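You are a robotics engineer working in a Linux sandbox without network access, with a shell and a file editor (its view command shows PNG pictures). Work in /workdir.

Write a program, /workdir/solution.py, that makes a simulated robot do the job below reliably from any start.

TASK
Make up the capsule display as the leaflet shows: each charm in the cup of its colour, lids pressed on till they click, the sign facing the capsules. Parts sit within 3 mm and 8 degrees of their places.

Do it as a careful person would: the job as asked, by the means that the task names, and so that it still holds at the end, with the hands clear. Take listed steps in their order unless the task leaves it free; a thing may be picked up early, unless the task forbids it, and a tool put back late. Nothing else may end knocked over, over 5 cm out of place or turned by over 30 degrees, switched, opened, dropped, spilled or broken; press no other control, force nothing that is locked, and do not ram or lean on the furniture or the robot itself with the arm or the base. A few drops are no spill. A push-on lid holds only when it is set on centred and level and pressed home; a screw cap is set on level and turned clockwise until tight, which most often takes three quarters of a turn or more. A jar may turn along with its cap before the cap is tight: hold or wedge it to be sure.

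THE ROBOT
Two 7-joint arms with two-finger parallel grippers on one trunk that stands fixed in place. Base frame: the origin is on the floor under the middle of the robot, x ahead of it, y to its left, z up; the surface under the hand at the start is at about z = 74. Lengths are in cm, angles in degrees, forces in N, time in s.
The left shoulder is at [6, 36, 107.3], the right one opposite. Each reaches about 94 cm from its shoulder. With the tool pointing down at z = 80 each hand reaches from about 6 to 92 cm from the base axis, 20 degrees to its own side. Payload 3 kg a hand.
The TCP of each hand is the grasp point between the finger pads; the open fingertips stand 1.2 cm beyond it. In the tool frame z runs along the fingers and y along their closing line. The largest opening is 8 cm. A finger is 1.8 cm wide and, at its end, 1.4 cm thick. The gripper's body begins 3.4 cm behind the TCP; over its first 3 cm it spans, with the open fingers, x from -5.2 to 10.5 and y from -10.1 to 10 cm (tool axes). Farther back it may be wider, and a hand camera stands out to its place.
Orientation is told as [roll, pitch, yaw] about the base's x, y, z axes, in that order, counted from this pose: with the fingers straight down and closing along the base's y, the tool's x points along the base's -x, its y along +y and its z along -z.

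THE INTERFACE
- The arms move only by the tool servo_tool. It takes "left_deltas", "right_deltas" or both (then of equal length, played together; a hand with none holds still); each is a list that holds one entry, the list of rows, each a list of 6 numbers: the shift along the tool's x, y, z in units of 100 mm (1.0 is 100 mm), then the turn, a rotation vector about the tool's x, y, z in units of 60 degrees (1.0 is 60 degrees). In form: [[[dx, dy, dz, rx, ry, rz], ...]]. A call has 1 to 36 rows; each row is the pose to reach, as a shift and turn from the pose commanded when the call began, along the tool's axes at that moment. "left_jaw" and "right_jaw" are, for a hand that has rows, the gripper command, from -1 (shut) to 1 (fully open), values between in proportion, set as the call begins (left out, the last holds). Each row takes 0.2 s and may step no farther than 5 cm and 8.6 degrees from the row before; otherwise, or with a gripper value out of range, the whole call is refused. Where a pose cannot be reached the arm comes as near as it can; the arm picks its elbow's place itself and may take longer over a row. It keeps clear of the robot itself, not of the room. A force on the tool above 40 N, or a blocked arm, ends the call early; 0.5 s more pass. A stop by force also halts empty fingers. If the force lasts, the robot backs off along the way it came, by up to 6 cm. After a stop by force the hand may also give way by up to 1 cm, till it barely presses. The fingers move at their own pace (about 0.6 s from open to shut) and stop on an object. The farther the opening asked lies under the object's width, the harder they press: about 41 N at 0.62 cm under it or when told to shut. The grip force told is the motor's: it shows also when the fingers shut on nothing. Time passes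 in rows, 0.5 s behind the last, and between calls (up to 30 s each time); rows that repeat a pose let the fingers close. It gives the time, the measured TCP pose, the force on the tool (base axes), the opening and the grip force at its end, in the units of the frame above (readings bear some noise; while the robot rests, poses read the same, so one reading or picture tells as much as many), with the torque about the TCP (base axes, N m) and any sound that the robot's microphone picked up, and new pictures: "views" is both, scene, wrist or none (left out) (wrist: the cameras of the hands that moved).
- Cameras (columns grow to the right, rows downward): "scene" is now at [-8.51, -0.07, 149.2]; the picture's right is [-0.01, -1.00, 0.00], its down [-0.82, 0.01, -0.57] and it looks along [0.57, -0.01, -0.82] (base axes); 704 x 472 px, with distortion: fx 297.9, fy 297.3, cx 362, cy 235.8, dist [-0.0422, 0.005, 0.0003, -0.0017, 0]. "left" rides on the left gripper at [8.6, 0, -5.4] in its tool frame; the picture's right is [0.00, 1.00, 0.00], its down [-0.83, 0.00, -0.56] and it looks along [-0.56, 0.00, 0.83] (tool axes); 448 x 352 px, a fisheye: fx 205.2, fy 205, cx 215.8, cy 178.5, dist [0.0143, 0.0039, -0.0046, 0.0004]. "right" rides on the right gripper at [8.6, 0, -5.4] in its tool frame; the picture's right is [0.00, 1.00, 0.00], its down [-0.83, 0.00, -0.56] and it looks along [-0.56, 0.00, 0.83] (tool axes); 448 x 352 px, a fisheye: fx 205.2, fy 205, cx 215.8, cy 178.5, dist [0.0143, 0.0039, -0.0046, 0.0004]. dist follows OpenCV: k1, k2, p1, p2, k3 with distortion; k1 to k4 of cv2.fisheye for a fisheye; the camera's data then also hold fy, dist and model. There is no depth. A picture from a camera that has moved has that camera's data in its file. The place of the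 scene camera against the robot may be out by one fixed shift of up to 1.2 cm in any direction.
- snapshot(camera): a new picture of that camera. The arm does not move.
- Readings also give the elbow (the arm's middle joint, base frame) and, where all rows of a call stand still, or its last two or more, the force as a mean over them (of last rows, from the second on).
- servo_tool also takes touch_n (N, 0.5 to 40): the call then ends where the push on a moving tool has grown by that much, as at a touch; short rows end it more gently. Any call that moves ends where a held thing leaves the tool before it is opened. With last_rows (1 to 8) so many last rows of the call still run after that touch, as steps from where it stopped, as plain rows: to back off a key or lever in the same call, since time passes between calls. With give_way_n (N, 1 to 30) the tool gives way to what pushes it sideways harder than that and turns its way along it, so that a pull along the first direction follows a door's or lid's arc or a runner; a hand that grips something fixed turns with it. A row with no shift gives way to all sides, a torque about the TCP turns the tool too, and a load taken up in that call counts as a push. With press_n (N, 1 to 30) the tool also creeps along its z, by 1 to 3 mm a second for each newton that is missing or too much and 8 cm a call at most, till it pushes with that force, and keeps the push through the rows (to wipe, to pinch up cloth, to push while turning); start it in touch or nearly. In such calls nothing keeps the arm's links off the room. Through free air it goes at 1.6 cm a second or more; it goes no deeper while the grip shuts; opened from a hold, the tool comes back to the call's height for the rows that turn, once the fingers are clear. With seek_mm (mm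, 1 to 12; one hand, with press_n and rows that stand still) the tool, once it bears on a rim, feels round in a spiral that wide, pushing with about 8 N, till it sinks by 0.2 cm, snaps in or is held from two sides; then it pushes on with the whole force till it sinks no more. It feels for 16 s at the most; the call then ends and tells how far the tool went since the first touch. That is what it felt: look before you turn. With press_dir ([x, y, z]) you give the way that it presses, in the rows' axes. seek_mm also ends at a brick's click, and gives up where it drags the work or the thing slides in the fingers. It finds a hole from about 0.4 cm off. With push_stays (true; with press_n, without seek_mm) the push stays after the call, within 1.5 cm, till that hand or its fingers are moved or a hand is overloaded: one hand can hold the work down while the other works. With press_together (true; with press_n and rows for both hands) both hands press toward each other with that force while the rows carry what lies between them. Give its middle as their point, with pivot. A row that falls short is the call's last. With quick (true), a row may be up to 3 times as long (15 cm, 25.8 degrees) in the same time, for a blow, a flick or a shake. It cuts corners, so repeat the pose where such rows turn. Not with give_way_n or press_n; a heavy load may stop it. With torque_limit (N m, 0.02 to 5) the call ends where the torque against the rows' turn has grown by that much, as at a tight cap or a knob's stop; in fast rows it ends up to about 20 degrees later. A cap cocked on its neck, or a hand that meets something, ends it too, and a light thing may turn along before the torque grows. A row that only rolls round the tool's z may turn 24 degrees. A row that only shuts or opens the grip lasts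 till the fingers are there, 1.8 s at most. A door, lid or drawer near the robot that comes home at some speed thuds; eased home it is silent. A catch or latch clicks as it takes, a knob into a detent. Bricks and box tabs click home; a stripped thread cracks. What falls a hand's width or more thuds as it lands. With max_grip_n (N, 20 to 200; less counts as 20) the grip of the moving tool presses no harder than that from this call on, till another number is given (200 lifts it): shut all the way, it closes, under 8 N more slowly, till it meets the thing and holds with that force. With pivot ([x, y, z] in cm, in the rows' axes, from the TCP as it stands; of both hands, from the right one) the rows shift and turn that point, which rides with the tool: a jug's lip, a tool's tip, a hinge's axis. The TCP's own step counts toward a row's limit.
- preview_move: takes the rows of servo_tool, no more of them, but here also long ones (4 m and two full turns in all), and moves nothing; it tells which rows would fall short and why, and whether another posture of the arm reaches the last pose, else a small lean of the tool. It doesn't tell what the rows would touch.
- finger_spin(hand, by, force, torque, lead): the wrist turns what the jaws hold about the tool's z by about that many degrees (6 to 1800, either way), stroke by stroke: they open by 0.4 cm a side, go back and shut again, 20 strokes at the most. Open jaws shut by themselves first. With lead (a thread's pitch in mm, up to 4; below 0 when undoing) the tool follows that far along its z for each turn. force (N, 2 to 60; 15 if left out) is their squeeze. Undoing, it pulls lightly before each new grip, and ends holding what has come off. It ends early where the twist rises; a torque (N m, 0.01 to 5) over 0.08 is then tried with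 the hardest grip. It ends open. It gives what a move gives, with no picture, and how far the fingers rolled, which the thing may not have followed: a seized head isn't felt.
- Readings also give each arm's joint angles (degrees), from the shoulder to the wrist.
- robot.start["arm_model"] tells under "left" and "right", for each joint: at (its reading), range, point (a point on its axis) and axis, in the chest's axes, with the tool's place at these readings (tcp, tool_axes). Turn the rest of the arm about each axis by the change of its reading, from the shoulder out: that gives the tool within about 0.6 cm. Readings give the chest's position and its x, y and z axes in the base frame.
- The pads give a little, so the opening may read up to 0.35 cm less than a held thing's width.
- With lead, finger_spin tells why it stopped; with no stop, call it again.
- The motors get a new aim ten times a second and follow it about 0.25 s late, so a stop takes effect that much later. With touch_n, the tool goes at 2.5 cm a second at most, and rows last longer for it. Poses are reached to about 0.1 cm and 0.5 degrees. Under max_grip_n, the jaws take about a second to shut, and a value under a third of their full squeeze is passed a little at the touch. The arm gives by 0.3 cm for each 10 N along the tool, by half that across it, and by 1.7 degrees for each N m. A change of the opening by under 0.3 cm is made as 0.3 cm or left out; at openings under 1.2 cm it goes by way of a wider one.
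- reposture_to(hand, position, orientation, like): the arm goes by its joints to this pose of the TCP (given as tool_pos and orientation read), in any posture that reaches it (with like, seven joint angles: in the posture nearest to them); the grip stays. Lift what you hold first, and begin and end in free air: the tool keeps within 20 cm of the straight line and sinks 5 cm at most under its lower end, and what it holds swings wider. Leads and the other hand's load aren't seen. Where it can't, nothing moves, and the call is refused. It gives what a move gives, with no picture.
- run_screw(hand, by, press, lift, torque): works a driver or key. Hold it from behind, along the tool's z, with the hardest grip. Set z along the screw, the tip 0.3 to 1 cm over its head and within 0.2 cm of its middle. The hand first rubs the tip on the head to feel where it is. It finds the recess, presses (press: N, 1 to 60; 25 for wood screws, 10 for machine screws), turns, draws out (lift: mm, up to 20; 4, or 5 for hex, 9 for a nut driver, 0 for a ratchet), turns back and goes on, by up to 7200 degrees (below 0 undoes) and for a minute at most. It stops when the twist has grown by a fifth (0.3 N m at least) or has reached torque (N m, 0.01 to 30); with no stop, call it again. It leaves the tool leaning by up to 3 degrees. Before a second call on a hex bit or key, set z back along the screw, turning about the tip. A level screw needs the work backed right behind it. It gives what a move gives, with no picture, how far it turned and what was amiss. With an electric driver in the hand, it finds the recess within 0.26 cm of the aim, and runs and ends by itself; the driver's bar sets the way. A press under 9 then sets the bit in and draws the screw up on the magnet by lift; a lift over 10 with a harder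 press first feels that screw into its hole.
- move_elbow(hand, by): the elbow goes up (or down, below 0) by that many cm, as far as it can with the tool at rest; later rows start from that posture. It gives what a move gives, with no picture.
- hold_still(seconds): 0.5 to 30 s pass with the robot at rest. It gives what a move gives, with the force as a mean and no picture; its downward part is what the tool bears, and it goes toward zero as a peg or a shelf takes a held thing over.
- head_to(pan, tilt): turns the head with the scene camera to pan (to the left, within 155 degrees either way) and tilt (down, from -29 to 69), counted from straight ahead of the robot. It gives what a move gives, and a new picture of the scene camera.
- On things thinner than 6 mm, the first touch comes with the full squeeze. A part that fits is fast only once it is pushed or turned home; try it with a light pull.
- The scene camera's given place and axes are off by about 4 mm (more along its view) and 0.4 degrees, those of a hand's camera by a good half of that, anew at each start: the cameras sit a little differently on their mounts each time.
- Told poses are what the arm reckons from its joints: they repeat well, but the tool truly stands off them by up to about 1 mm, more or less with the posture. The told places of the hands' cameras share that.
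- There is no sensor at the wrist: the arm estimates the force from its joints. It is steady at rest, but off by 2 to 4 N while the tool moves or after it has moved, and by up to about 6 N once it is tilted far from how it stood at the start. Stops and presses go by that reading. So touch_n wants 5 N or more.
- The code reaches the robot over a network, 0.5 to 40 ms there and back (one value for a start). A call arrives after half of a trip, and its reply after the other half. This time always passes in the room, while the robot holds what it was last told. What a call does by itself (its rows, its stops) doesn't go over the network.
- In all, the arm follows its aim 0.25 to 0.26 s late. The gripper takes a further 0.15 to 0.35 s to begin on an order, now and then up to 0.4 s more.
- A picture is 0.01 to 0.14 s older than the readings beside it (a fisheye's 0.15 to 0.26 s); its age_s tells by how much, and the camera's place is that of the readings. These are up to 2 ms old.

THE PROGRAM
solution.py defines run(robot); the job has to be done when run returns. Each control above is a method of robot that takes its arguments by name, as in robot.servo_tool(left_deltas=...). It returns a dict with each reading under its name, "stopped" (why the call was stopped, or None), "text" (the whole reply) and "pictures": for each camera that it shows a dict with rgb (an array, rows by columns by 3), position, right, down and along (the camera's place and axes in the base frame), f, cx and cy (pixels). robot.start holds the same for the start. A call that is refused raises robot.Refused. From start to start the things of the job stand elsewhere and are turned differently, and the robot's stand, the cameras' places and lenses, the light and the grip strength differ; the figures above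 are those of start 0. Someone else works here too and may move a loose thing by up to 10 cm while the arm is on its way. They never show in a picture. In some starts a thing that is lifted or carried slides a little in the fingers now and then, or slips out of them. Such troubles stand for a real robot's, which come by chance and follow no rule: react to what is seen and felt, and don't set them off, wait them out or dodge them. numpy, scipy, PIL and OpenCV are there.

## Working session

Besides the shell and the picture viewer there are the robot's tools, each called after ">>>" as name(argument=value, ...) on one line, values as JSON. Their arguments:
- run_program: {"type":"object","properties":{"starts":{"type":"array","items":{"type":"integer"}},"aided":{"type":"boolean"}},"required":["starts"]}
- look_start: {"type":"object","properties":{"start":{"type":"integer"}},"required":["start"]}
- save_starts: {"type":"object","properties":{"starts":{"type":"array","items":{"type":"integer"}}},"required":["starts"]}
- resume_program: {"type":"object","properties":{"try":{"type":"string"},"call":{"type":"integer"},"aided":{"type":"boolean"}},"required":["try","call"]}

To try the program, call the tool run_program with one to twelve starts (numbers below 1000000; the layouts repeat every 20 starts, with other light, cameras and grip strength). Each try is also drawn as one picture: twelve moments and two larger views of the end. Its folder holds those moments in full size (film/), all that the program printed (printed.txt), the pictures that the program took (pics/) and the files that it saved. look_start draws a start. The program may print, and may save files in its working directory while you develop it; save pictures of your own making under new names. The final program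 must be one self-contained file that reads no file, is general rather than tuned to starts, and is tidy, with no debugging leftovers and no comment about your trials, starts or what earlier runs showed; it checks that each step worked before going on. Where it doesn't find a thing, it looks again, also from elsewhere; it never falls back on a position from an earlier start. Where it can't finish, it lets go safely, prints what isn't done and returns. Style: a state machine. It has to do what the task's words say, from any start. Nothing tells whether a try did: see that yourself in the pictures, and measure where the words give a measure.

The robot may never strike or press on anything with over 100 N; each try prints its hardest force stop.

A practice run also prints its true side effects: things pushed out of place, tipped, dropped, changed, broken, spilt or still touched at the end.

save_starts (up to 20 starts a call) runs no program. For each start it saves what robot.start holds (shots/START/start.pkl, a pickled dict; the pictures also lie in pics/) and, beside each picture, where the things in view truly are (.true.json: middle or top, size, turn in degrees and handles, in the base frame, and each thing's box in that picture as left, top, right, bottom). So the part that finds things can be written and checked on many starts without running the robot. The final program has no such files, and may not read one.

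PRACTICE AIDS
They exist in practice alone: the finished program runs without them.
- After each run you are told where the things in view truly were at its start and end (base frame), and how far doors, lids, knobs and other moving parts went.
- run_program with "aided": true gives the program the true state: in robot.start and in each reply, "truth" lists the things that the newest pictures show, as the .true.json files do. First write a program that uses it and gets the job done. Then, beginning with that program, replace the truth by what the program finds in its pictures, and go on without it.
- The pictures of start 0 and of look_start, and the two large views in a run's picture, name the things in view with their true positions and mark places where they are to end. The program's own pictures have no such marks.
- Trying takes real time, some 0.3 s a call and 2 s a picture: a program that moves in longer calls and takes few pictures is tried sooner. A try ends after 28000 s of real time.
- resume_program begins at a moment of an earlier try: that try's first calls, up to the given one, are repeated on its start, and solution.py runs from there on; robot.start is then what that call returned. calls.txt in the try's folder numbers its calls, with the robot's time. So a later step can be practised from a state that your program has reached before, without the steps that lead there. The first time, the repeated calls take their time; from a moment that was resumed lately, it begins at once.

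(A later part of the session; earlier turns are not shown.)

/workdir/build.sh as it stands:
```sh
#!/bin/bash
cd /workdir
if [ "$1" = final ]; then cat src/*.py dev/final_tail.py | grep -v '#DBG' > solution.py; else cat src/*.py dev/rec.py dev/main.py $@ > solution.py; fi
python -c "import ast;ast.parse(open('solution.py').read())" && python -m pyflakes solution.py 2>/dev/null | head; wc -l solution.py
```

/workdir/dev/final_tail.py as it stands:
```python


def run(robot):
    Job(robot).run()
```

```bash
cd /workdir && sed -n 278,402p src/i_job.py
```

```text
    def grasp(self):
        """Sink round the part and shut the fingers; tell whether they hold it."""
        arm, part, pick, grip = self.arm, self.part, self.move.pick, self.move.pick.grip
        tcp, axes = grip.tcp(part.pose), tool_axes(pick.yaw, grip.pitch)
        arm.go(raised(tcp[:2], arm.aim[0][2]), axes, hold=3, width=grip.width + grip.play)
        if pick.room > TIGHT:
            arm.go(raised(tcp[:2], min(arm.aim[0][2], part.prism().top + TIP + 1.0)), step=3.0)
        if arm.go(tcp, step=0.5, hold=1, touch_n=7.0) and part.lie != "askew":
            arm.snags.append((tcp[:2], pick.yaw, grip.pitch))
        else:
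            arm.stay(8, width=0.0, max_grip_n=grip.force)
            DBG('gripped', arm.pos - tcp, arm.width, arm.reading('finger_force'))  #DBG
            if 0.5 * grip.width < arm.width < grip.width + 0.4:
                self.bench.take_off(part)
                arm.grip, arm.offset, self.delivered = grip, (arm.pos - tcp) @ arm.axes[:, 0], False
                arm.look()  #DBG
                return True
        self.release(grip.width + grip.play)
        return False

    # ------------------------------------------------------------------------ bringing it
    def bring(self):
        return self.carry if self.move.put.arm is self.arm else self.hand_over

    def carry(self):
        """Bring the part low over the table, so that it falls little if it slips."""
        arm, part, put, bench = self.arm, self.part, self.move.put, self.bench
        xy = put.grip.tcp(bench.seat(*self.step) if self.move.spot is None else self.move.spot)[:2]
        line = carrying_line(bench, arm, xy, part.radius)
        if part.kind == "sign":   # it may slide in the fingers: look at it once lifted, and again short of the block
            beside = min(np.sum(bench.block_prism().distance(np.array(line)) > part.radius), len(line) - 1)
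            for leg, yaw in [([arm.aim[0][:2]], arm.yaw), (line[:beside], put.yaw)][:2 if beside else 0]:
                self.convey(leg, yaw)
                part.slid |= abs(sign_offset(arm.look(), arm.grip.height) - arm.offset) > 0.35
                DBG('porch', sign_offset(arm.look(), arm.grip.height), arm.offset)  #DBG
            line = line[beside:]
        self.convey(line, put.yaw)
        return self.line_up if self.move.spot is None else self.set_down

    def convey(self, line, yaw):
        arm = self.arm
        shape = np.vstack([hand_shape(arm.width, arm.grip.pitch), arm.grip.load(self.part)])
        relief = Relief(self.bench.prisms(), 0.9)
        z = float(relief.lowest(shape, line[-1], yaw)) + CLEAR
        arm.travel(line, yaw, z, relief, shape, 0.0, 1.5, arm.grip.pitch)
        DBG('carried', z, arm.width)  #DBG
        if not arm.holding:
            raise Setback("the part is gone from the hand")

    def hand_over(self):
        """Turn an inverted part over: the hands meet level, and the other takes it by its far side."""
        giver, taker, grip = self.arm, self.move.put.arm, self.move.put.grip
        for self.arm, back in ((taker, 24.0), (giver, 0.0)):
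            place, axes = self.arm.facing(back)
            self.fly(place[:2], 45.0 * self.arm.sign, place[2], place[2], width=grip.width + 1.6)
            self.arm.go(place, axes, turn=6.0, hold=1)
        taker.go(*taker.facing(HAND_GAP + 4.0), step=3.0, hold=1)
        taker.go(*taker.facing(HAND_GAP), step=0.5, hold=1, touch_n=8.0)
        taker.stay(8, width=0.0, max_grip_n=grip.force)
        DBG('taken', taker.pos - giver.pos, taker.width, giver.width, taker.reading('force'))  #DBG
        if not 0.5 * grip.width < taker.width < grip.width + 0.4:
            taker.stay(5, width=grip.width + 1.6)
            raise Setback("the other hand missed the part")
        self.arm, giver.grip, taker.grip, self.part.lie = taker, None, grip, "upright"
        giver.stay(5, width=giver.width + 1.6)
        self.part_hands()
        return self.carry

    def part_hands(self):
        """Draw the empty hand back from the meeting and point both hands down again."""
        for arm in sorted(self.arms, key=lambda arm: arm.grip is not None):
            if arm.rolled:
                backs = [max(abs(arm.pos[1] - MEETING[1]), back) for back in ((0.0,) if arm.grip else (4.0, 24.0))]
                arm.follow([arm.facing(back) for back in backs] + [arm.facing(backs[-1], 0.0)], step=3.0, turn=6.0)
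        self.use(self.arm)

    def release(self, width):
        self.arm.grip = None
        self.arm.stay(5, width=width)
        self.arm.shift((0, 0, 4.0), step=1.0, hold=1)

    def set_down(self):
        """Stand the part on the table, leant over if that is to tip it onto its next side."""
        arm, part, put = self.arm, self.part, self.move.put
        tcp = put.grip.tcp(self.move.spot)
        if put.grip.pitch != arm.grip.pitch:
            arm.shift((0, 0, 1.0))
            arm.go(arm.aim[0], tool_axes(put.yaw, put.grip.pitch), turn=6.0)
        arm.go(tcp - (0, 0, 0.05), step=0.5, hold=1, touch_n=6.0)
        DBG('set down', arm.pos - tcp)  #DBG
        self.release(arm.width + 1.1)
        self.stagings[self.step] += 1
        self.lose(tcp[:2])
        self.bench.loose.append(Part(part.kind, part.colour, self.move.spot[:2], doubt=1.0))
        if part.kind == "lid" and part.lie == "upright" and self.liftings[self.step[1]]:
            self.step, self.delivered = ("charm", self.step[1]), True
            return self.check
        return self.again(self.locate)

    def lose(self, xy):
        """The part has left the hand about here, and may lie any way up."""
        self.last_seen, self.others = xy, [part.xy for part in self.bench.find(*self.step)]

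    # ------------------------------------------------------------------------ fitting it
    def line_up(self):
        """Look at the block again, and bring the held part right above its place."""
        arm, part, grip, bench = self.arm, self.part, self.move.put.grip, self.bench
        if not self.block_checked:
            load, before = arm.grip.load(part), bench.seat(*self.step)
            load = np.vstack([load, raised(load[:, :2], part.height - arm.grip.height)])
            held = arm.pos + load @ spin([0, 0, arm.yaw]).T
            if not self.block_in(arm.look(), [held]) or np.any(np.abs(bench.seat(*self.step) - before) > BLOCK_DRIFT):
                return self.again(self.find_block)
        self.block_checked = False
        seat = bench.seat(*self.step)
        seat[:2] += self.cup_offsets[self.step[1]] if part.kind == "lid" else 0.0
        axes = tool_axes(seat[5] + grip.yaw)
        self.target = grip.tcp(seat) + arm.offset * axes[:, 0]
        arm.go(raised(self.target[:2], arm.aim[0][2] - 0.2), axes, hold=1)
        return self.fits[part.kind]

    def let_go(self, play):
        DBG('down', self.arm.pos - self.target, self.arm.readings['stopped'] is not None, self.arm.reading('force'))  #DBG
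        self.delivered = True
        self.release(self.arm.width + play)
```

```bash
cd /workdir && cat src/h_grips.py src/g_bench.py
```

```text
# ---------------------------------------------------------------------------- planning a pick and place
@dataclass(eq=False)
class Grip:
    """A way to hold a part from above: the hand's yaw and the TCP's place in the part's axes."""
    yaw: float
    xy: tuple
    height: float
    width: float
    force: float = 20.0
    penalty: float = 0.0
    pitch: float = 0.0
    play: float = 1.5

    def tcp(self, pose):
        return raised(pose[:2] + turned(self.xy, pose[5]), pose[2] + self.height)

    def load(self, part):
        """The held part's underside, from the TCP of a hand at zero yaw."""
        points = part.underside() - raised(self.xy, self.height)
        return raised(turned(points[:, :2], -self.yaw), points[:, 2])


def sure_grips(kind, colour):
    """Grips in which a part lies square and at a known place."""
    if kind == "cup":
        return [Grip(yaw, (0, 0), 2.7, 4.7) for yaw in range(0, 360, 10)]
    if kind == "lid":
        return [Grip(yaw, (0, 0), 1.45, 4.7, 30.0) for yaw in range(0, 360, 10)]
    if kind == "sign":
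        return [Grip(yaw, (0, 0), SIGN_H - 2.9, 0.3, 60.0, play=2.2) for yaw in (0, 180)]
    if colour == "blue":
        return [Grip(yaw, (0, 0), 2.1, 1.7) for yaw in range(0, 360, 90)]
    if colour == "yellow":
        return [Grip(yaw + flip, turned((0, 0.12), yaw), 1.9, 2.26) for yaw in range(0, 360, 72) for flip in (0, 180)]
    if colour == "pink":
        return [Grip(yaw, (0, -0.09), 1.9, 2.17) for yaw in (0, 180)]
    return [Grip(yaw, (0, 0.1), 1.9, 2.0) for yaw in (90, 270)]


def rough_grips(part):
    """Grips good enough to take a part out of a tight place or to turn it over."""
    width, yaws = 2.4 if part.kind == "charm" else 4.7, range(0, 360, 90 if part.kind == "charm" else 10)
    if part.lie == "inverted":
        return [Grip(yaw, (0, 0), {"cup": 2.2, "lid": 3.25, "charm": 1.9}[part.kind], width) for yaw in yaws]
    if part.lie == "tipped":
        return [Grip(yaw, (0, 0), 1.75 if part.kind == "charm" else 2.6, width, pitch=-20.0) for yaw in (90, 270)]
    height = {"cup": 2.7, "lid": 1.5, "charm": 1.75}[part.kind]
    grips = [Grip(yaw, (0, 0), height, width, 20.0, 0.3 + abs(pitch) / 60.0, pitch, 1.1)
             for pitch in (0, -15, 18, 36) for yaw in range(0, 360, 10)]
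    return grips + sure_grips(part.kind, part.colour) * (part.lie == "upright")


@dataclass
class Stance:
    """One pose of a hand at a part, and how good it is."""
    arm: Arm
    grip: Grip
    yaw: float
    room: float
    merit: float


def stances(arm, pose, grips, prisms, play=None):
    found = []
    for grip in grips:
        tcp = grip.tcp(pose)
        yaws = arm.yaws_like(tcp[:2], pose[5] + grip.yaw)
        wrist = tcp - WRIST * tool_axes(pose[5] + grip.yaw, grip.pitch)[:, 2]
        if yaws and (grip.pitch == 0 or arm.span(wrist[:2]) > CRAMPED - 2.0):
            shape = hand_shape(grip.width + (grip.play if play is None else play), grip.pitch)
            room = float(room_left(prisms, shape, tcp[:2], yaws[0], tcp[2]))
            room -= 0.4 * sum(np.linalg.norm(xy - tcp[:2]) < 1.0 and abs(wrap(yaw - yaws[0])) < 25.0
                              for xy, yaw, pitch in arm.snags if pitch == grip.pitch)
            merit = min(room - TIGHT, 0.0) - grip.penalty - arm.strain(tcp[:2])
            found += [Stance(arm, grip, yaw, room, merit - abs(yaw) / 900.0) for yaw in yaws]
    return found


@dataclass
class Move:
    pick: Stance
    put: Stance
    spot: np.ndarray = None     # where on the table the part is set down, if it does not go to its place

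    @property
    def room(self):
        return min(self.pick.room, self.put.room)

    @property
    def merit(self):
        return self.room + self.pick.merit + self.put.merit - abs(self.put.yaw - self.pick.yaw) / 500.0


def direct_move(bench, arms, part, colour):
    """The best move that takes an upright part straight to its place."""
    seat, grips = bench.seat(part.kind, colour), sure_grips(part.kind, colour)
    prisms = bench.prisms(without=part, but=colour)

    def puts(arm):
        return stances(arm, seat, grips, prisms, play=0.8)

    if part.kind == "charm":
        seat[2] = CUP_TOP + TIP - grips[0].height
        if all(put.room < 0.5 for arm in arms for put in puts(arm)):
            grips += [Grip(yaw, (0, 0), grips[0].height, 2.4, penalty=0.3) for yaw in range(0, 360, 10)]
    moves = []
    for arm in arms:
        pairs = product(stances(arm, part.pose, grips, bench.prisms(without=part)), puts(arm))
        moves += [Move(pick, put) for pick, put in pairs if part.kind in ("cup", "lid") or pick.grip is put.grip]
    return max(moves, key=lambda move: move.merit, default=None)


def staged_move(bench, arms, part, colour, picks=None):
    """The best move to a free spot of the table; on the way it turns over a part that needs it."""
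    prisms, seat = bench.prisms(without=part), bench.seat(part.kind, colour)
    picks = picks or [found for arm in arms for found in stances(arm, part.pose, rough_grips(part), prisms)]
    if not picks:
        return None
    pick = max(picks, key=lambda stance: stance.room + stance.merit)
    arm, grip, near = pick.arm, pick.grip, part.xy
    if part.lie == "inverted":
        arm, near = next(other for other in arms if other is not arm), MEETING[:2]
        grip = replace(grip, height=HAND_GAP + part.height - grip.height)
    elif part.lie == "tipped":
        grip = replace(grip, pitch=45.0, height=1.7)
    spots = grid(np.arange(26, 76, 1.5), np.arange(-50, 50, 1.5), 0)[:, :2]
    spots = spots[bench.on_table(spots) & arm.reaches(spots, 3.0)
                  & np.any([other.reaches(spots, 3.0) for other in arms if other.reaches(seat[:2])], 0)]
    free = np.min([p.distance(spots) / (8.0 if p.top < TABLE_Z + 3.0 else 13.0) for p in prisms], 0)
    cost = np.linalg.norm(spots - near, axis=1) / 150.0 + arm.strain(spots) / 2.0 - np.minimum(free, 1.0)
    moves = []
    for spot in spots[np.argsort(cost)[:6]]:
        for turn in range(-150, 181, 30):
            pose = standing(spot, TABLE_Z, part.yaw + turn)
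            moves += [Move(pick, put, pose) for put in stances(arm, pose, [grip], prisms)]
    return max(moves, default=None, key=lambda move: move.put.room + move.merit
               - (part.kind == "charm") * abs(wrap(move.spot[5] - seat[5])) / 150.0)


def plan_move(bench, arms, part, colour, may_stage):
    direct = direct_move(bench, arms, part, colour) if part.lie == "upright" else None
    if part.kind == "sign" or (direct and direct.room > TIGHT * may_stage):
        return direct
    staged = staged_move(bench, arms, part, colour)
    return direct if direct and (not staged or direct.room > min(staged.room, max(staged.room - 0.3, 0.0))) else staged


def carrying_line(bench, arm, goal, radius):
    """A short way for a load of this radius that leads over the bare table and round other things."""
    start = arm.aim[0][:2]
    corner = np.minimum(start, goal) - 18.0
    cells = np.indices((np.maximum(start, goal) + 18.0 - corner).astype(int))
    xy, index = corner + cells.reshape(2, -1).T, np.arange(cells[0].size).reshape(cells[0].shape)
    cost = 1.0 + 4.0 * ~bench.on_table(xy) + 50.0 * ~arm.reaches(xy, -1.0) + 3.0 * arm.strain(xy)
    for prism in bench.prisms():
        near = np.interp(prism.distance(xy) - radius, (0.0, 1.0, 3.0), (1.0, 0.5, 0.0))
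        cost += near * min(prism.top - TABLE_Z, 8.0) * (1.5 if prism.half == BLOCK_HALF else 4.0)
    pairs = [(index[1:], index[:-1]), (index[:, 1:], index[:, :-1]),
             (index[1:, 1:], index[:-1, :-1]), (index[1:, :-1], index[:-1, 1:])]
    one, other = (np.concatenate([pair[k].ravel() for pair in pairs]) for k in (0, 1))
    weights = (cost[one] + cost[other]) * np.linalg.norm(xy[one] - xy[other], axis=1)
    first, last = (np.linalg.norm(xy - end, axis=1).argmin() for end in (start, goal))
    onward = dijkstra(sparse.csr_matrix((weights, (one, other)), (len(xy),) * 2), False, last, True)[1]
    line = [first]
    while line[-1] != last:
        line.append(onward[line[-1]])
    return [*ndimage.gaussian_filter1d(xy[line], 1.5, axis=0, mode="nearest")[2:-2], goal]


# ---------------------------------------------------------------------------- what is known of the table
@dataclass(eq=False)
class Part:
    """A loose part, where it was last seen, by how much that may be out, and how it lies."""
    kind: str
    colour: str
    xy: np.ndarray
    yaw: float = 0.0
    z: float = TABLE_Z
    doubt: float = 0.0
    lie: str = "upright"        # or "inverted", "tipped" (a quarter turn over) or "askew"
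    slid: bool = False          # whether it has slid down in the fingers that hold it

    @property
    def pose(self):
        return standing(self.xy, self.z, self.yaw)

    @property
    def radius(self):
        return {"sign": SIGN_HALF[0], "charm": 1.3}.get(self.kind, LID_R)

    @property
    def height(self):
        if self.lie in ("tipped", "askew") and self.kind != "sign":
            return 2.0 * self.radius
        return {"cup": CUP_H, "lid": LID_H, "sign": SIGN_H}.get(self.kind, 1.7 if self.colour == "blue" else 1.3)

    def prism(self):
        if self.kind == "sign":
            return Prism(self.xy, self.z + SIGN_H, self.yaw, SIGN_HALF, self.doubt + 0.15)
        return Prism(self.xy, self.z + self.height, radius=self.radius + self.doubt)

    def underside(self):
        """Points round the part's foot in its own axes, as low as they may get in the hand."""
        low = -SAG[self.kind] - 1.5 * (self.lie == "askew") - 5.0 * self.slid
        if self.kind == "sign":
            return grid(np.linspace(-5, 5, 9), [0.0], low)
        return raised(np.vstack([circle(self.radius, 12), [(0, 0)]]), low)


class Bench:
    """The block, what is already in it, the loose parts and all that must not be touched."""

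    def __init__(self):
        self.block = self.rest = self.top = None
        self.fixtures, self.loose, self.placed = [], [], set()
        self.block_lost = False

    def seat(self, kind, colour):
        """The pose in which a part is to end, z at its foot."""
        if kind == "sign":
            return standing(placed(np.array([0, SLOT_Y, 0]), self.block), SLOT_Z, self.block[5])
        return standing(placed(raised(well_place(colour), 0.0), self.block), SEAT_Z[kind], self.block[5])

    def contents(self, but=None):
        """What is in the block, apart from the capsule of one colour."""
        seats = [(kind, colour, self.seat(kind, colour)) for kind, colour in sorted(self.placed) if colour != but]
        return [Part(kind, colour, pose[:2], pose[5], pose[2]).prism() for kind, colour, pose in seats]

    def block_prism(self):
        return Prism(self.block[:2], BLOCK_Z, self.block[5], BLOCK_HALF)

    def furniture(self):
        return self.fixtures + self.stands()

    def stands(self):
        """The block and the sign's rest, as far as they are known."""
        return ([] if self.block is None else [self.block_prism()]) + [self.rest] * (self.rest is not None)

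    def prisms(self, without=None, but=None):
        return self.furniture() + self.contents(but) + [part.prism() for part in self.loose if part is not without]

    def find(self, kind, colour):
        """The loose parts that may be the one wanted, likeliest first."""
        parts = [part for part in self.loose if part.kind == kind and part.colour in (colour, None)]
        return sorted(parts, key=lambda part: part.doubt + np.linalg.norm(part.xy - self.block[:2]) / 15.0)

    def on_table(self, xy, margin=4.0):
        plan, inset = self.top
        return plan.at(inset, np.asarray(xy, float)) > margin

    def note_table(self, view):
        """Take the table's extent and the things of other work from a view of the head."""
        plan = Plan(view, TABLE_Z)
        bare = plan.opened(plan.table & (plan.light > 0.72 * np.median(plan.light[plan.table])), 0.7)
        bare |= covered(plan, self.stands())
        top = plan.hull(max(plan.blobs(plan.grown(bare, 0.5), 1.0), key=plan.area))
        self.top = plan, plan.CELL * ndimage.distance_transform_edt(top)
        self.fixtures, self.loose = spot_leaflets(view, self.block[:2]) + spot_trays(view), []
        self.note(view)

    def note_sign(self, view, doubt):
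        if ("sign", "teal") in self.placed:
            return
        known = self.find("sign", "teal")
        sign = spot_sign(view, self.fixtures)
        if sign and not (known and np.linalg.norm(sign.xy - known[0].xy) < 2.5):
            sign.z, sign.doubt = TABLE_Z + REST_SEAT, doubt
            self.loose = [part for part in self.loose if part.kind != "sign"] + [sign]
            self.rest = Prism(sign.xy, TABLE_Z + REST_H, sign.yaw, REST_HALF, doubt)

    def note(self, view):
        """Bring the loose parts up to date: forget those whose place is bare, and add what shows."""
        self.note_sign(view, 0.8)
        plan = Plan(view, TABLE_Z + 1.1)
        bare = plan.table & (plan.greyness < 0.035)
        self.loose = [part for part in self.loose if part.kind == "sign"
                      or not plan.at(bare, part.xy + np.vstack([circle(0.4, 6), circle(0.8 + part.doubt, 12)])).all()]
        signs = [part.prism() for part in self.find("sign", "teal")]
        for new in spot_parts(plan, self.furniture() + self.contents() + signs):
            new.doubt = 1.0 if view.tool is None else 0.2 + 0.5 * float(plan.at(plan.slant, new.xy))
            if np.linalg.norm(new.xy - self.block[:2]) > KIT_RADIUS or not self.on_table(new.xy, 0.7 * new.radius):
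                continue
            same = [old for old in self.loose if old.colour == new.colour and np.linalg.norm(old.xy - new.xy) < 2.8]
            if not any(old.doubt < new.doubt and np.linalg.norm(old.xy - new.xy) < 0.5 + new.doubt for old in same):
                self.loose = [old for old in self.loose if old not in same] + [new]

    def note_stray(self, view, kind, colour):
        """Look for a fallen part on the block."""
        signs = [part.prism() for part in self.find("sign", "teal")]
        stray = spot_stray(view, self.block_prism(), self.contents() + signs, kind, colour)
        if stray:
            self.take_off(stray)
            self.loose.append(stray)

    def take_off(self, part):
        """Forget a part, with whatever else was noted for it."""
        self.loose = [other for other in self.loose if np.linalg.norm(other.xy - part.xy) > part.radius
                      and (other.kind == "sign" or other.z == TABLE_Z)]


def still_there(view, part):
    """Whether a picture shows an upright part's outline where it was measured."""
    solid = LID if part.kind == "lid" else (CUPS if part.kind == "cup" else CHARMS)[part.colour]
    pose, quality = fit([view], solid, part.pose, (0, 1), (6, 3, 2))
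    DBG('still there', pose - part.pose, quality)  #DBG
    return quality > 0.33 and np.linalg.norm(pose[:2] - part.xy) < 0.35


def cup_lie(view, part):
    """An upright cup shows its mouth. On the block it may lean into a well, and does not count as upright."""
    if part.z > TABLE_Z:
        return outline_lie(view, part)
    pose = fit([view], CUPS[part.colour], part.pose, (0, 1), (14, 6))[0]
    mouth, quality = fit([view], MOUTH, best_pose(view, MOUTH, pose, [0.0], 0.36), (0, 1), (3, 2))
    inside, rim = view.sample(view.mix("bright"), view.project([raised(mouth[:2] + circle(r, 36), part.z + CUP_H - 0.1)
                                                                for r in (1.5, 1.97)]))
    if quality > 0.35 and np.mean(inside < 0.9 * rim) > 0.75:
        return mouth, "upright"
    pose, quality = fit([view], CUPS[part.colour], pose + (0, 0, CUP_H, 180, 0, 0), (0, 1, 2), (6, 3, 2))
    if quality > 0.7 and abs(pose[2] - part.z - CUP_H) < 0.8:
        return standing(pose, part.z), "inverted"
    return outline_lie(view, part)


def lid_lie(view, part):
    """A lid's size in the picture tells how high its rim is: an inverted one has it on top."""
    if part.z > TABLE_Z:
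        pose, quality = fit([view], LID, part.pose, (0, 1, 2), (20, 12, 6, 3))
        return pose, "askew" if quality > 0.35 else None
    pose, quality = fit([view], LID_RING, part.pose + (0, 0, 0.8, 0, 0, 0), (0, 1, 2), (14, 6, 3, 2))
    if quality < 0.55 or not -0.8 < pose[2] - part.z < 3.2:
        return part.pose, "askew" if quality > 0.3 else None
    if pose[2] > part.z + 1.3:
        return standing(pose, part.z), "inverted"
    return fit([view], LID_RING, standing(pose, part.z), (0, 1), (3, 2))[0], "upright"


def face_lie(view, colour, pose):
    """How a flat charm lies: the bear has to show its muzzle and the dice its single pip, not its blank."""
    top = CHARMS[colour].top
    if colour == "green":
        muzzle = view.sample(view.tint, view.project(placed(np.array([(0.0, -0.45, top)]), pose)))
        return "upright" if np.linalg.norm(muzzle) < 0.6 else "inverted"
    if colour == "blue":
        spots = np.vstack([(0, 0), turned(circle(0.6, 4), 45)])[:, None] + np.vstack([(0, 0), circle(0.22, 8)])
        red, _, blue = view.sample(view.soft, view.project(placed(raised(spots, top), pose))).T
        pips = red[0] - np.percentile(red[1:], 90, axis=0) > 0.11 * blue[0].mean()
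        return "tipped" if pips[1:].sum() > 1 else "upright" if pips[0] else "inverted"
    return "upright"


def charm_lie(view, part):
    """A charm's pose and lie. A tipped dice is to be rolled about its eyelet."""
    pose, quality = measure_charm(view, part.colour, part.xy, part.z)
    if quality < 0.55:
        return outline_lie(view, part)
    lie = face_lie(view, part.colour, pose)
    return pose + (0, 0, 0, 0, 0, 90 * (lie == "tipped")), lie


def heap_in(view, cup):
    """The way from a cup's middle to what stands highest in it, and so is brightest."""
    xy = np.vstack([circle(radius, 24) for radius in (0.6, 0.9, 1.2, 1.5)])
    light = view.sample(view.mix("bright"), view.project(raised(cup[:2] + xy, CUP_TOP - 0.3)))
    return unit(xy[light >= np.percentile(light, 75)].mean(0))


def outline_lie(view, part):
    """A part that does not lie flat: the middle and the long axis of its patch of colour."""
    plan = Plan(view, part.z + part.radius)
    for blob in plan.blobs(plan.of_part(part.colour), 1.3 * part.radius ** 2):
        xy = plan.xy[blob]
        if np.linalg.norm(xy.mean(0) - part.xy) < part.radius and plan.area(blob) < 4.5 * part.radius ** 2:
            spreads, axes = np.linalg.eigh(np.cov(xy.T))
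            lie = "tipped" if spreads[0] < 0.6 * spreads[1] else "askew"
            return standing(xy.mean(0), part.z, math.degrees(math.atan2(axes[1, 1], axes[0, 1]))), lie
    return part.pose, None


def faces_front(view, pose):
    """Whether a sign at this pose has its print on the side away from its y; its back is plain."""
    face = np.insert(grid(np.linspace(-4, 4, 25), np.linspace(2.5, 7.8, 16), 0)[:, :2], 1, 0.0, axis=1)
    printed = np.mean(~coloured(view.sample(view.tint, view.project(placed(face, pose))), "teal", 0.35))
    return (printed > 0.15) == ((view.pos - pose[:3]) @ attitude(pose)[:, 1] < 0)


def sign_lie(view, part):
    pose, quality = fit([view], SIGN, part.pose, (0, 1, 5), (16, 8, 4, 2))
    DBG('sign fit', quality)  #DBG
    if not faces_front(view, pose):
        pose[5] = wrap(pose[5] + 180.0)
    return pose, "upright" if quality > 0.5 else None


def sign_offset(view, depth):
    """How far along its x a hand is off the middle of the sign it holds, if the foot is this far past the TCP.

    The camera sees the sign edge on: as a ridge, poor in red, that ends at its nearer foot corner.
    """
    (pos, axes, _), depths = view.tool, np.arange(2.0, 13.0, 0.05)
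    edge = np.array([grid([SIGN_HALF[0]], np.linspace(-0.9, 0.9, 37), z) for z in depths])
    red = view.sample(view.tint, view.project(pos + edge @ axes.T))[..., 0]
    end = depths[np.r_[np.median(red, 1)[:-1] - red.min(1)[:-1] > 0.2, False].argmin()]
    eye = (view.pos - pos) @ axes
    return (SIGN_HALF[0] - eye[0]) * (1.0 - (depth - eye[2]) / (end - eye[2]))


def examine(view, part, fallen):
    """Fit a loose part's pose in a picture and find how it lies; tell whether it is there.

    Only a part that has fallen can lie other than upright.
    """
    pose, lie = {"cup": cup_lie, "lid": lid_lie, "charm": charm_lie, "sign": sign_lie}[part.kind](view, part)
    DBG('measure', part.kind, pose, lie)  #DBG
    there = lie == "upright" or (fallen and lie is not None)
    if there:
        part.xy, part.yaw, part.doubt, part.lie = pose[:2], pose[5], 0.0, lie
        part.z = max(pose[2], min(part.z, BLOCK_Z))
    return there
```

```bash
cd /workdir && ./build.sh && cat dev/calls.py dev/rec.py dev/main.py; cat runs/035_start99908/printed.txt; sed -n 290,460p runs/035_start99908/calls.txt | cut -c1-150 | head -60
```

```text
2075 solution.py
import pickle,sys,numpy as np
name,a,b=sys.argv[1],int(sys.argv[2]),int(sys.argv[3])
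st,C=pickle.load(open(f'/workdir/runs/{name}/calls.pkl','rb'))
for k in range(a,min(b,len(C))):
    n,kw,r=C[k]
    if n=='snapshot': print(k,'snap',kw['camera']); continue
    h='left' if 'left_deltas' in kw or kw.get('hand')=='left' else 'right'
    o={x:y for x,y in kw.items() if 'deltas' not in x}
    print(k,n[:5],h[0],len(kw.get(h+'_deltas',[[]])[0]),o,r.get(h+'_tool_pos'),r.get(h+'_orientation'),'w',r.get(h+'_grip_width'),'F',r.get(h+'_force'),'J',np.round(r.get(h+'_joint angles',[])).astype(int).tolist() if 'j' in sys.argv[4:] else '',(r.get('stopped') or '')[:70],r.get('heard',''))
    if 't' in sys.argv[4:]: print('    ',r['text'][:400].replace('\n',' | '))


# ---- dev only: record calls
import pickle as _pickle, time as _time
class Recorder:
    def __init__(s, robot):
        s._r=robot; s.start=robot.start; s.Refused=robot.Refused; s.log=[]; s.calls=[]; s.tag=''; s.state=dict(robot.start); s.truth=robot.start.get('truth')
    def __getattr__(s,name):
        f=getattr(s._r,name)
        def call(**kw):
            rep=f(**kw)
            s.state.update(rep); s.truth=rep.get('truth',s.truth)
            s.calls.append((name,kw,rep))
            for cam,pic in rep.get('pictures',{}).items():
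                s.log.append(dict(tag=s.tag,cam=cam,pic=pic,call=len(s.calls),truth=rep.get('truth'),state={k:v for k,v in s.state.items() if k not in('pictures','arm_model','truth')}))
            return rep
        return call
    def save(s):
        _pickle.dump(s.log,open('log.pkl','wb'))
        _pickle.dump((s.start,[(n,k,{a:b for a,b in r.items() if a!='pictures'}) for n,k,r in s.calls]),open('calls.pkl','wb'))
def truth_prisms(T,skip=None):
    P=[]
    for t in T:
        if t is skip: continue
        xy=np.array(t['centre'][:2]); top=t['foot_top_z'][1]; n=t['name']
        if 'block' in n: P.append(Prism(xy,top,t['yaw'],BLOCK_HALF))
        elif n=='capsule sign': P+= [Prism(xy,top,t['yaw'],SIGN_HALF),Prism(xy,TABLE_Z+REST_H,t['yaw'],REST_HALF)]
        elif n=='leaflet': P.append(Prism(xy,top,t['yaw'],(21,9.65),rise=LEAFLET_RISE))
        elif 'cup' in n or 'lid' in n: P.append(Prism(xy,top,radius=2.4))
        elif 'charm' in n: P.append(Prism(xy,top,radius=1.4))
    return P


# ---- dev only
np.set_printoptions(precision=2,suppress=True,linewidth=200)
_R=None; _F=None
def DBG(*a):
    if a[0]=='--': _R.tag=a[1]+' '+str(a[2]); print('--',a[1],a[2],'call',len(_R.calls),'pic',len(_R.log),'t',_R.state.get('time'),file=_F)
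    else: print('   ',*[round(x,2) if isinstance(x,float) else x for x in a],file=_F)
    _F.flush()
def run(robot):
    global _R,_F
    _F=open('debug.txt','w')
    _R=Recorder(robot)
    try: Job(_R).run()
    finally: _R.save(); _F.close()
The display is made up.
290 590.4 s servo_tool
291 593.5 s servo_tool
292 595.0 s servo_tool
293 596.5 s servo_tool
294 603.1 s servo_tool
295 607.9 s servo_tool
296 607.9 s snapshot
297 613.9 s servo_tool
298 621.7 s servo_tool
299 623.5 s servo_tool
300 623.5 s snapshot
301 625.8 s servo_tool
302 625.8 s snapshot
303 627.1 s servo_tool
304 630.3 s servo_tool
305 631.8 s servo_tool
306 633.3 s servo_tool
307 641.1 s servo_tool
308 643.4 s servo_tool
309 648.3 s servo_tool
310 648.3 s snapshot
311 652.8 s servo_tool
312 652.8 s snapshot
313 655.1 s servo_tool
314 655.1 s snapshot
315 658.0 s servo_tool
316 661.2 s servo_tool
317 662.8 s servo_tool
318 664.3 s servo_tool
319 666.5 s servo_tool
320 666.5 s snapshot
321 670.0 s servo_tool
322 670.0 s snapshot
323 672.2 s servo_tool
324 672.2 s snapshot
325 674.4 s servo_tool
326 677.6 s servo_tool
327 679.1 s servo_tool
328 680.6 s servo_tool
329 682.8 s servo_tool
330 682.9 s snapshot
331 691.0 s servo_tool
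332 691.0 s snapshot
333 693.2 s servo_tool
334 693.2 s snapshot
335 695.9 s servo_tool
336 699.0 s servo_tool
337 700.5 s servo_tool
338 702.0 s servo_tool
339 704.2 s servo_tool
340 704.2 s snapshot
341 712.0 s servo_tool
342 712.0 s snapshot
343 714.3 s servo_tool
344 714.3 s snapshot
345 717.0 s servo_tool
346 719.0 s servo_tool
347 720.5 s servo_tool
348 722.0 s servo_tool
349 724.2 s servo_tool
```

>>> run_program(starts=[99908], aided=true)

```text
start 99908: the program ran to its end; ended at 782 s after 408 calls; force stops 0; side effects: none; picture: runs/036_start99908/film.png
truly, at the start (base frame, cm): capsule display block middle [50.3, 0.8, 75.2], turned -92.0 degrees; capsule cup middle [37.0, 20.0, 75.3], turned 158.0 degrees; heart charm middle [26.0, 10.3, 74.6], turned -34.0 degrees; capsule cup middle [27.9, 17.7, 75.3], turned -5.0 degrees; star charm middle [35.6, -5.8, 74.6], turned 118.0 degrees; capsule cup middle [27.0, -4.1, 75.3], turned 147.0 degrees; dice charm middle [40.9, -2.2, 74.8], turned 41.0 degrees; capsule cup middle [33.7, 6.8, 75.3], turned -134.0 degrees; bear charm middle [51.4, -16.7, 74.6], turned 42.0 degrees; capsule sign middle [56.9, -28.0, 78.8], turned -88.0 degrees; capsule lid middle [38.6, -12.3, 75.3], turned -16.0 degrees; capsule lid middle [35.1, -20.2, 75.3], turned 81.0 degrees; capsule lid middle [38.6, -28.3, 75.3], turned -104.0 degrees; capsule lid middle [60.7, -18.0, 75.3], turned -95.0 degrees; sign rest middle [56.9, -28.0, 75.1], turned -88.0 degrees; leaflet middle [74.8, 14.8, 87.3], turned -99.0 degrees
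truly, at the end (base frame, cm): capsule display block middle [50.3, 0.6, 75.2], turned -92.0 degrees; capsule cup middle [48.9, 10.8, 76.7], turned 155.0 degrees; heart charm middle [48.8, 10.9, 76.4], turned -93.0 degrees; capsule cup middle [48.5, 4.1, 76.7], turned -9.0 degrees; star charm middle [48.6, 4.2, 76.4], turned -92.0 degrees; capsule cup middle [48.4, -2.8, 76.7], turned 145.0 degrees; dice charm middle [48.4, -2.7, 76.6], turned -92.0 degrees; capsule cup middle [48.1, -9.6, 76.7], turned -118.0 degrees; bear charm middle [48.3, -9.6, 76.4], turned -94.0 degrees; capsule sign middle [54.0, 0.4, 79.6], turned -92.0 degrees; capsule lid middle [48.9, 10.8, 79.0], turned -9.0 degrees; capsule lid middle [48.5, -2.8, 79.0], turned 78.0 degrees; capsule lid middle [48.2, -9.6, 79.0], turned -107.0 degrees; capsule lid middle [48.5, 4.2, 79.0], turned -68.0 degrees; letter bead middle [39.9, 55.4, 75.6], turned -95.0 degrees; flower bead middle [39.9, 50.8, 75.4], turned -90.0 degrees
The display is made up.
```

```bash
cd /workdir && grep -n -A70 "locate ('lid', 'yellow')" runs/036_start99908/debug.txt | head -110 | cut -c1-260; grep -c SETBACK runs/036_start99908/debug.txt; cat src/d1_plan.py | sed -n 1,216p
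```

```text
223:-- locate ('lid', 'yellow') call 278 pic 74 t 552.0
224-    measure lid [ 60.61 -18.1   74.     0.     0.     0.  ] upright
225--- plan ('lid', 'yellow') call 282 pic 75 t 562.9
226-    move upright right Grip(yaw=270, xy=(0, 0), height=1.45, width=4.7, force=30.0, penalty=0.0, pitch=0.0, play=1.5) -90.0 1.34 -61.82 2.0 None
227--- approach ('lid', 'yellow') call 282 pic 75 t 562.9
228-    measure lid [ 60.62 -18.07  74.     0.     0.     0.  ] upright
229-    still there [-0.1 -0.1  0.   0.   0.   0. ] 0.62
230--- take ('lid', 'yellow') call 286 pic 77 t 569.4
231-    gripped [0.07 0.01 0.03] 4.33 25.4
232--- carry ('lid', 'yellow') call 291 pic 78 t 577.4
233-    carried 81.15 4.71
234--- line_up ('lid', 'yellow') call 293 pic 78 t 586.5
235-    block [0.19 0.01 0.   0.   0.   0.07] 0.96
236--- set_lid ('lid', 'yellow') call 295 pic 79 t 587.5
237-    down [-0.01  0.01  0.45] False [-0.8, 0.3, 0.5]
238--- check_lid ('lid', 'yellow') call 300 pic 79 t 594.7
239-    block [-0.06  0.02  0.    0.    0.    0.06] 1.0
240-    lid on False 0.97 [-0.12  0.11] [-0.03  0.05] 0.03 0.14 1.09
241--- press_lid ('lid', 'yellow') call 302 pic 80 t 597.3
242-    lid touched [0.05 0.04 0.02] [-0.7, -0.2, 2.3] 0.0
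243--- check_lid ('lid', 'yellow') call 307 pic 80 t 607.5
244-    block [ 0.    0.01  0.    0.    0.   -0.  ] 1.0
245-    lid on True 0.93 [-0.11  0.12] [-0.02  0.06] 0.04 0.14 0.98
246--- choose ('lid', 'yellow') call 309 pic 81 t 610.5
247--- locate ('lid', 'blue') call 309 pic 81 t 610.5
248-    measure lid [ 35.1  -20.19  74.     0.     0.     0.  ] upright
249--- plan ('lid', 'blue') call 311 pic 82 t 614.2
250-    move upright right Grip(yaw=300, xy=(0, 0), height=1.45, width=4.7, force=30.0, penalty=0.0, pitch=0.0, play=1.5) -60.0 2.0 -61.69 2.0 None
251--- approach ('lid', 'blue') call 311 pic 82 t 614.2
252-    measure lid [ 35.13 -20.21  74.     0.     0.     0.  ] upright
253-    still there [-0.01 -0.09  0.    0.    0.    0.  ] 0.7
254--- take ('lid', 'blue') call 315 pic 84 t 618.6
255-    gripped [ 0.09  0.01 -0.01] 4.29 25.6
256--- carry ('lid', 'blue') call 320 pic 85 t 626.8
257-    carried 81.15 4.66
258--- line_up ('lid', 'blue') call 321 pic 85 t 632.2
259-    block [ 0.04 -0.    0.    0.    0.    0.  ] 0.94
260--- set_lid ('lid', 'blue') call 323 pic 86 t 633.2
261-    down [-0.    0.07  0.42] False [0.1, 0.6, 1.6]
262--- check_lid ('lid', 'blue') call 328 pic 86 t 640.6
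263-    block [-0.01 -0.01  0.    0.    0.   -0.04] 1.0
264-    lid on False 1.0 [ 0.05 -0.05] [-0.02 -0.01] 0.05 0.03 0.88
265--- press_lid ('lid', 'blue') call 330 pic 87 t 643.4
266-    lid touched [0.04 0.08 0.01] [-0.5, 0.8, 0.6] 0.0
267--- check_lid ('lid', 'blue') call 335 pic 87 t 653.5
268-    block [-0.01 -0.01  0.    0.    0.    0.02] 1.0
269-    lid on True 1.0 [ 0.09 -0.03] [-0.02 -0.  ] 0.07 0.03 0.31
270--- choose ('lid', 'blue') call 337 pic 88 t 656.3
271--- locate ('lid', 'green') call 337 pic 88 t 656.3
272-    measure lid [ 38.56 -28.23  74.     0.     0.     0.  ] upright
273--- plan ('lid', 'green') call 339 pic 89 t 660.2
274-    move upright right Grip(yaw=60, xy=(0, 0), height=1.45, width=4.7, force=30.0, penalty=0.0, pitch=0.0, play=1.5) 60.0 2.0 58.3 2.0 None
275--- approach ('lid', 'green') call 339 pic 89 t 660.2
276-    measure lid [ 38.49 -28.31  74.     0.     0.     0.  ] upright
277-    still there [0.07 0.15 0.   0.   0.   0.  ] 0.43
278--- take ('lid', 'green') call 343 pic 91 t 668.1
279-    gripped [ 0.01  0.03 -0.06] 4.2 28.4
280--- carry ('lid', 'green') call 348 pic 92 t 676.2
281-    carried 81.15 4.6
282--- line_up ('lid', 'green') call 349 pic 92 t 681.0
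283-    block [ 0.01 -0.01  0.    0.    0.   -0.06] 0.99
284--- set_lid ('lid', 'green') call 351 pic 93 t 681.9
285-    down [-0.02 -0.06  0.38] False [-0.9, -0.4, 0.4]
286--- check_lid ('lid', 'green') call 356 pic 93 t 689.3
287-    block [-0.07  0.01  0.    0.    0.    0.1 ] 1.0
288-    lid on False 1.0 [ 0.05 -0.02] [ 0.18 -0.02] 0.16 0.21 -1.55
289--- press_lid ('lid', 'green') call 358 pic 94 t 691.9
290-    lid touched [0.07 0.01 0.03] [-0.9, -0.3, 0.5] 0.0
291--- check_lid ('lid', 'green') call 363 pic 94 t 702.0
292-    block [ 0.02  0.1   0.    0.    0.   -0.03] 1.0
293-    lid on True 1.0 [0.06 0.  ] [ 0.19 -0.01] 0.16 0.22 -2.1
2


# ---------------------------------------------------------------------------- finding things
HUES = {"pink": (-25, 70), "yellow": (-97, -45), "blue": (110, 172), "green": (-142, -99), "teal": (178, 212)}


def coloured(tint, colour, strength):
    low, high = HUES[colour]
    hue = np.degrees(np.arctan2(tint[..., 1], tint[..., 0]))
    return ((hue - low) % 360 <= high - low) & (np.linalg.norm(tint, axis=-1) > strength)


class Plan:
    """A picture laid flat on a level plane, so that sizes and places read in centimetres."""
    CELL, SLANT = 0.25, 2.2

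    def __init__(self, view, z):
        self.view, self.z = view, z
        span = self.SLANT * (view.pos[2] - z)
        self.corner, far = np.clip([view.pos[:2] - span, view.pos[:2] + span], *WORK_AREA)
        self.shape = tuple(np.maximum((far - self.corner) / self.CELL, 8).astype(int))
        self.xy = np.moveaxis(np.indices(self.shape), 0, -1) * self.CELL + self.corner
        points = raised(self.xy, z)
        pixels = view.project(points)
        self.slant = np.linalg.norm(self.xy - view.pos[:2], axis=-1) / (view.pos[2] - z)
        self.seen = view.shows(points) & (self.slant < self.SLANT)
        self.tint = view.sample(view.tint, pixels)
        self.light = view.sample(view.rgb, pixels).max(-1).astype(np.float32)
        self.lit = self.seen & (self.light > 35)
        soft = cv2.GaussianBlur(self.tint, (0, 0), 1.0)
        self.greyness = -soft.sum(-1)
        self.table = self.lit & (np.linalg.norm(soft, axis=-1) < 0.065)
        self.white = self.lit & (self.greyness > 0.08) & (np.linalg.norm(soft, axis=-1) < 0.33)

    def having(self, colour, strength):
        return self.lit & coloured(self.tint, colour, strength)

    def layer(self, mix):
        return self.view.sample(self.view.mix(mix), self.view.project(raised(self.xy, self.z)))

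    def of_part(self, colour):
        """The cells that have a part's colour. Wood has the hue of yellow, but is paler, or else dark."""
        if colour != "yellow":
            return ndimage.binary_fill_holes(self.having(colour, 0.4))
        wood = self.having(colour, 0.36) & ~self.having(colour, 0.85)
        level = np.median(self.layer(colour)[wood]) if wood.any() else 0.0
        return ndimage.binary_fill_holes(self.having(colour, 0.85) & (self.layer(colour) > 1.1 * level))

    def at(self, layer, xy):
        cell = np.rint((xy - self.corner) / self.CELL).astype(int)
        cell = np.clip(cell, 0, np.array(self.shape) - 1)
        return layer[cell[..., 0], cell[..., 1]]

    def cast(self, corners):
        """The cells hidden behind the convex solid with these corners."""
        eye, mask = self.view.pos, np.zeros(self.shape, np.uint8)
        xy = eye[:2] + (corners[:, :2] - eye[:2]) * (eye[2] - self.z) / np.maximum(eye[2] - corners[:, 2:], 1.0)
        cv2.fillConvexPoly(mask, cv2.convexHull(np.rint((xy - self.corner) / self.CELL)[:, ::-1].astype(np.int32)), 1)
        return mask > 0

    def blobs(self, mask, least):
        """The connected patches of a mask that cover at least this area."""
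        count, labels, stats, _ = cv2.connectedComponentsWithStats(mask.astype(np.uint8))
        return [labels == k for k in range(1, count) if stats[k, cv2.CC_STAT_AREA] * self.CELL ** 2 >= least]

    def area(self, blob):
        return blob.sum() * self.CELL ** 2

    def grown(self, blob, by):
        return cv2.dilate(blob.astype(np.uint8), disc(by / self.CELL)) > 0

    def opened(self, mask, by):
        return cv2.morphologyEx(mask.astype(np.uint8), cv2.MORPH_OPEN, disc(by / self.CELL)) > 0

    def hull(self, blob):
        mask = np.zeros(self.shape, np.uint8)
        return cv2.fillConvexPoly(mask, cv2.convexHull(np.argwhere(blob)[:, ::-1].astype(np.int32)), 1) > 0

    def on_table(self, blob):
        """The share of a patch's surroundings that is bare table."""
        around = self.grown(blob, 2.0) & ~self.grown(blob, 0.8) & self.seen
        return self.table[around].mean() if around.any() else 0.0

    def whole(self, blob):
        return self.seen[self.grown(blob, 0.3)].all()

    def box(self, blob):
        """The middle, the long and the short side, and the yaw of the rectangle round a patch."""
        middle, sides, yaw = cv2.minAreaRect(self.xy[blob].astype(np.float32))
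        return np.array(middle), max(sides), min(sides), yaw if sides[0] >= sides[1] else yaw + 90.0


def spot_block(view):
    """The block's rough place and the line it lies along."""
    plan = Plan(view, BLOCK_Z - 0.6)
    wood = ndimage.binary_fill_holes(plan.having("yellow", 0.36))
    with_capsules = ndimage.binary_fill_holes(~plan.opened(~plan.opened(wood, 0.4), 2.8))
    for mask in (wood, with_capsules):
        for blob in plan.blobs(plan.opened(mask, 4.0), 220):
            middle, length, width, yaw = plan.box(blob)
            if 26.5 < length < 33 and 9.5 < width < 16:
                return middle, yaw
    return None


def spot_leaflets(view, block_xy):
    """The leaflets behind the block, by the straight lines where their white faces meet the table."""
    plan = Plan(view, TABLE_Z)
    white, table = (cv2.GaussianBlur(m.astype(np.float32), (0, 0), 1.5) for m in (plan.white, plan.table))
    places = block_xy + grid(np.arange(5, 30, 0.4), np.arange(-25, 75, 0.8), 0)[:, :2]
    face, beside, yaws = np.linspace(-20, 20, 15), np.array([-24.0, -22.5, 22.5, 24.0]), np.arange(-106, -73, 2)

    def mean(layer, yaw, xs, y):
        return plan.at(layer, places[:, None] + turned(np.c_[xs, np.full(len(xs), y)], yaw)).mean(1)

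    score = np.array([mean(white - table, yaw, face, 0.6) + mean(0.3 * table - white, yaw, face, -0.8)
                      + 0.3 * mean(table, yaw, beside, 0.6) for yaw in yaws])
    leaflets = []
    while score.max() > 0.55:
        k, n = np.unravel_index(score.argmax(), score.shape)
        leaflets.append(Prism(places[n] + turned((0, LEAFLET_DEPTH / 2), yaws[k]), TABLE_Z + LEAFLET_H, yaws[k],
                              (LEAFLET_WIDTH / 2 + 1.0, LEAFLET_DEPTH / 2), rise=LEAFLET_RISE))
        score[:, np.abs(places[:, 1] - places[n, 1]) < LEAFLET_WIDTH] = 0
    return leaflets


def spot_trays(view):
    """Pale trays of other work that stand on the table."""
    plan, trays = Plan(view, TABLE_Z + 0.9), []
    for blob in plan.blobs(plan.opened(plan.white, 0.5), 100):
        middle, length, width, yaw = plan.box(blob)
        if length < 26 and plan.on_table(ndimage.binary_fill_holes(blob)) > 0.3:
            trays.append(Prism(middle, TABLE_Z + TRAY_H, yaw, (length / 2 + 0.4, width / 2 + 0.4)))
    return trays


def spot_sign(view, fixtures):
    """The sign's rough place and line: the upright card whose outline best covers a teal patch."""
    plan = Plan(view, TABLE_Z + 5.5)
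    teal = plan.having("teal", 0.3) & ~covered(plan, [p for p in fixtures if p.rise])
    patches = [b & teal for b in plan.blobs(plan.grown(teal, 0.8), 15)]
    patches = [b for b in patches if plan.area(b) > 5 and plan.on_table(plan.grown(b, 0.8)) > 0.25]
    if not patches:
        return None
    patch = max(patches, key=plan.area)
    if view.tool is not None and not plan.whole(plan.grown(patch, 0.8)):
        return None
    face, best = plan.hull(patch), (0.0, None)
    for yaw in range(-180, 0, 4):
        xy = plan.xy[face].mean(0)
        for _ in range(3):
            card = plan.cast(raised(xy + turned([(-5, 0), (5, 0)] * 2, yaw), TABLE_Z + np.repeat([1.6, 9.1], 2)))
            xy = xy + 0.9 * (plan.xy[face].mean(0) - plan.xy[card].mean(0)) if card.any() else xy
        overlap = (card & face).sum() / (card | face).sum()
        if overlap > best[0]:
            best = overlap, Part("sign", "teal", xy, yaw)
    return best[1] if best[0] > 0.55 else None


def spot_parts(plan, fixtures):
    """Rough places of the cups, charms and lids that lie on the table apart from the fixtures."""
    parts, free = [], plan.lit & ~covered(plan, fixtures)
    for colour in COLOURS:
        for blob in plan.blobs(plan.having(colour, 0.24) & free, 1.0):
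            blob = ndimage.binary_fill_holes(blob)
            size = plan.area(blob) / (1 + 0.65 * plan.slant[blob].mean())
            if 1.0 < size < 34 and plan.box(blob)[2] > 1.0 and plan.on_table(blob) > 0.35 and plan.whole(blob):
                parts.append(Part("cup" if size > 9.5 else "charm", colour, plan.xy[blob].mean(0)))
    return parts + spot_lids(plan, free)


def spot_lids(plan, free):
    """Clear lids show as discs a little greyer and no darker than the table round them."""
    faint = free & (plan.greyness > 0.035) & (np.linalg.norm(plan.tint, axis=-1) < 0.3)
    cells = cv2.erode(faint.astype(np.uint8), disc(1.1 / plan.CELL)) > 0
    cells &= plan.grown(plan.table, 3.0)
    xy = plan.xy[cells][:, None]
    inside, ring = xy + np.vstack([circle(0.8, 6), circle(1.8, 12)]), xy + circle(3.4, 24)
    around = np.percentile(np.abs(plan.at(plan.greyness, ring)), 55, axis=1) if len(xy) else np.zeros(0)
    within = np.sort(plan.at(plan.greyness, inside), 1)[:, :9].mean(1)
    light = np.median(plan.at(plan.light, inside), 1) / np.median(plan.at(plan.light, ring) + 1, 1)
    score = (within - around) * (around < 0.04) * (light > 0.8) * (light < 1.25) * plan.at(plan.seen, inside).all(1)
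    lids = []
    while len(score) and score.max() > 0.038:
        best = xy[score.argmax(), 0]
        near = np.linalg.norm(xy[:, 0] - best, axis=1)
        good = (near < 2.0) & (score > 0.6 * score.max())
        place = xy[good, 0].mean(0)
        if plan.at(plan.table, place + circle(4.2, 24)).mean() > 0.3:
            lids.append(Part("lid", None, place))
        score[near < 4.2] = 0
    return lids


def spot_stray(view, block, contents, kind, colour):
    """A fallen part that has come to lie on the block: a pale or a coloured patch on its top."""
    plan = Plan(view, BLOCK_Z + 1.1)
    top = plan.cast(raised(block.corners(-0.5)[:4, :2], BLOCK_Z)) & plan.lit
    wood = top & ~covered(plan, contents)
    if plan.area(wood) < 40.0:
        return None
    if kind == "lid":
        paleness = plan.layer("pale") / (plan.light + 1.0)
        lidded = [prism for prism in contents if prism.top > CUP_TOP + 1.0]
        patch = top & (paleness > np.median(paleness[wood]) + 0.17) & ~covered(plan, lidded)
    else:
        patch = wood & plan.of_part(colour)
    blobs = plan.blobs(plan.opened(patch, 0.4), 1.5 if kind == "charm" else 6.0)
    if not blobs:
        return None
    return Part(kind, colour, plan.xy[max(blobs, key=plan.area)].mean(0), z=BLOCK_Z + 0.8 * (kind == "lid"), doubt=0.5)


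def covered(plan, prisms):
    """The cells of a plan where the picture shows one of these prisms instead."""
    return np.any([plan.cast(p.corners(0.4)) for p in prisms] + [np.zeros(plan.shape, bool)], 0)
```

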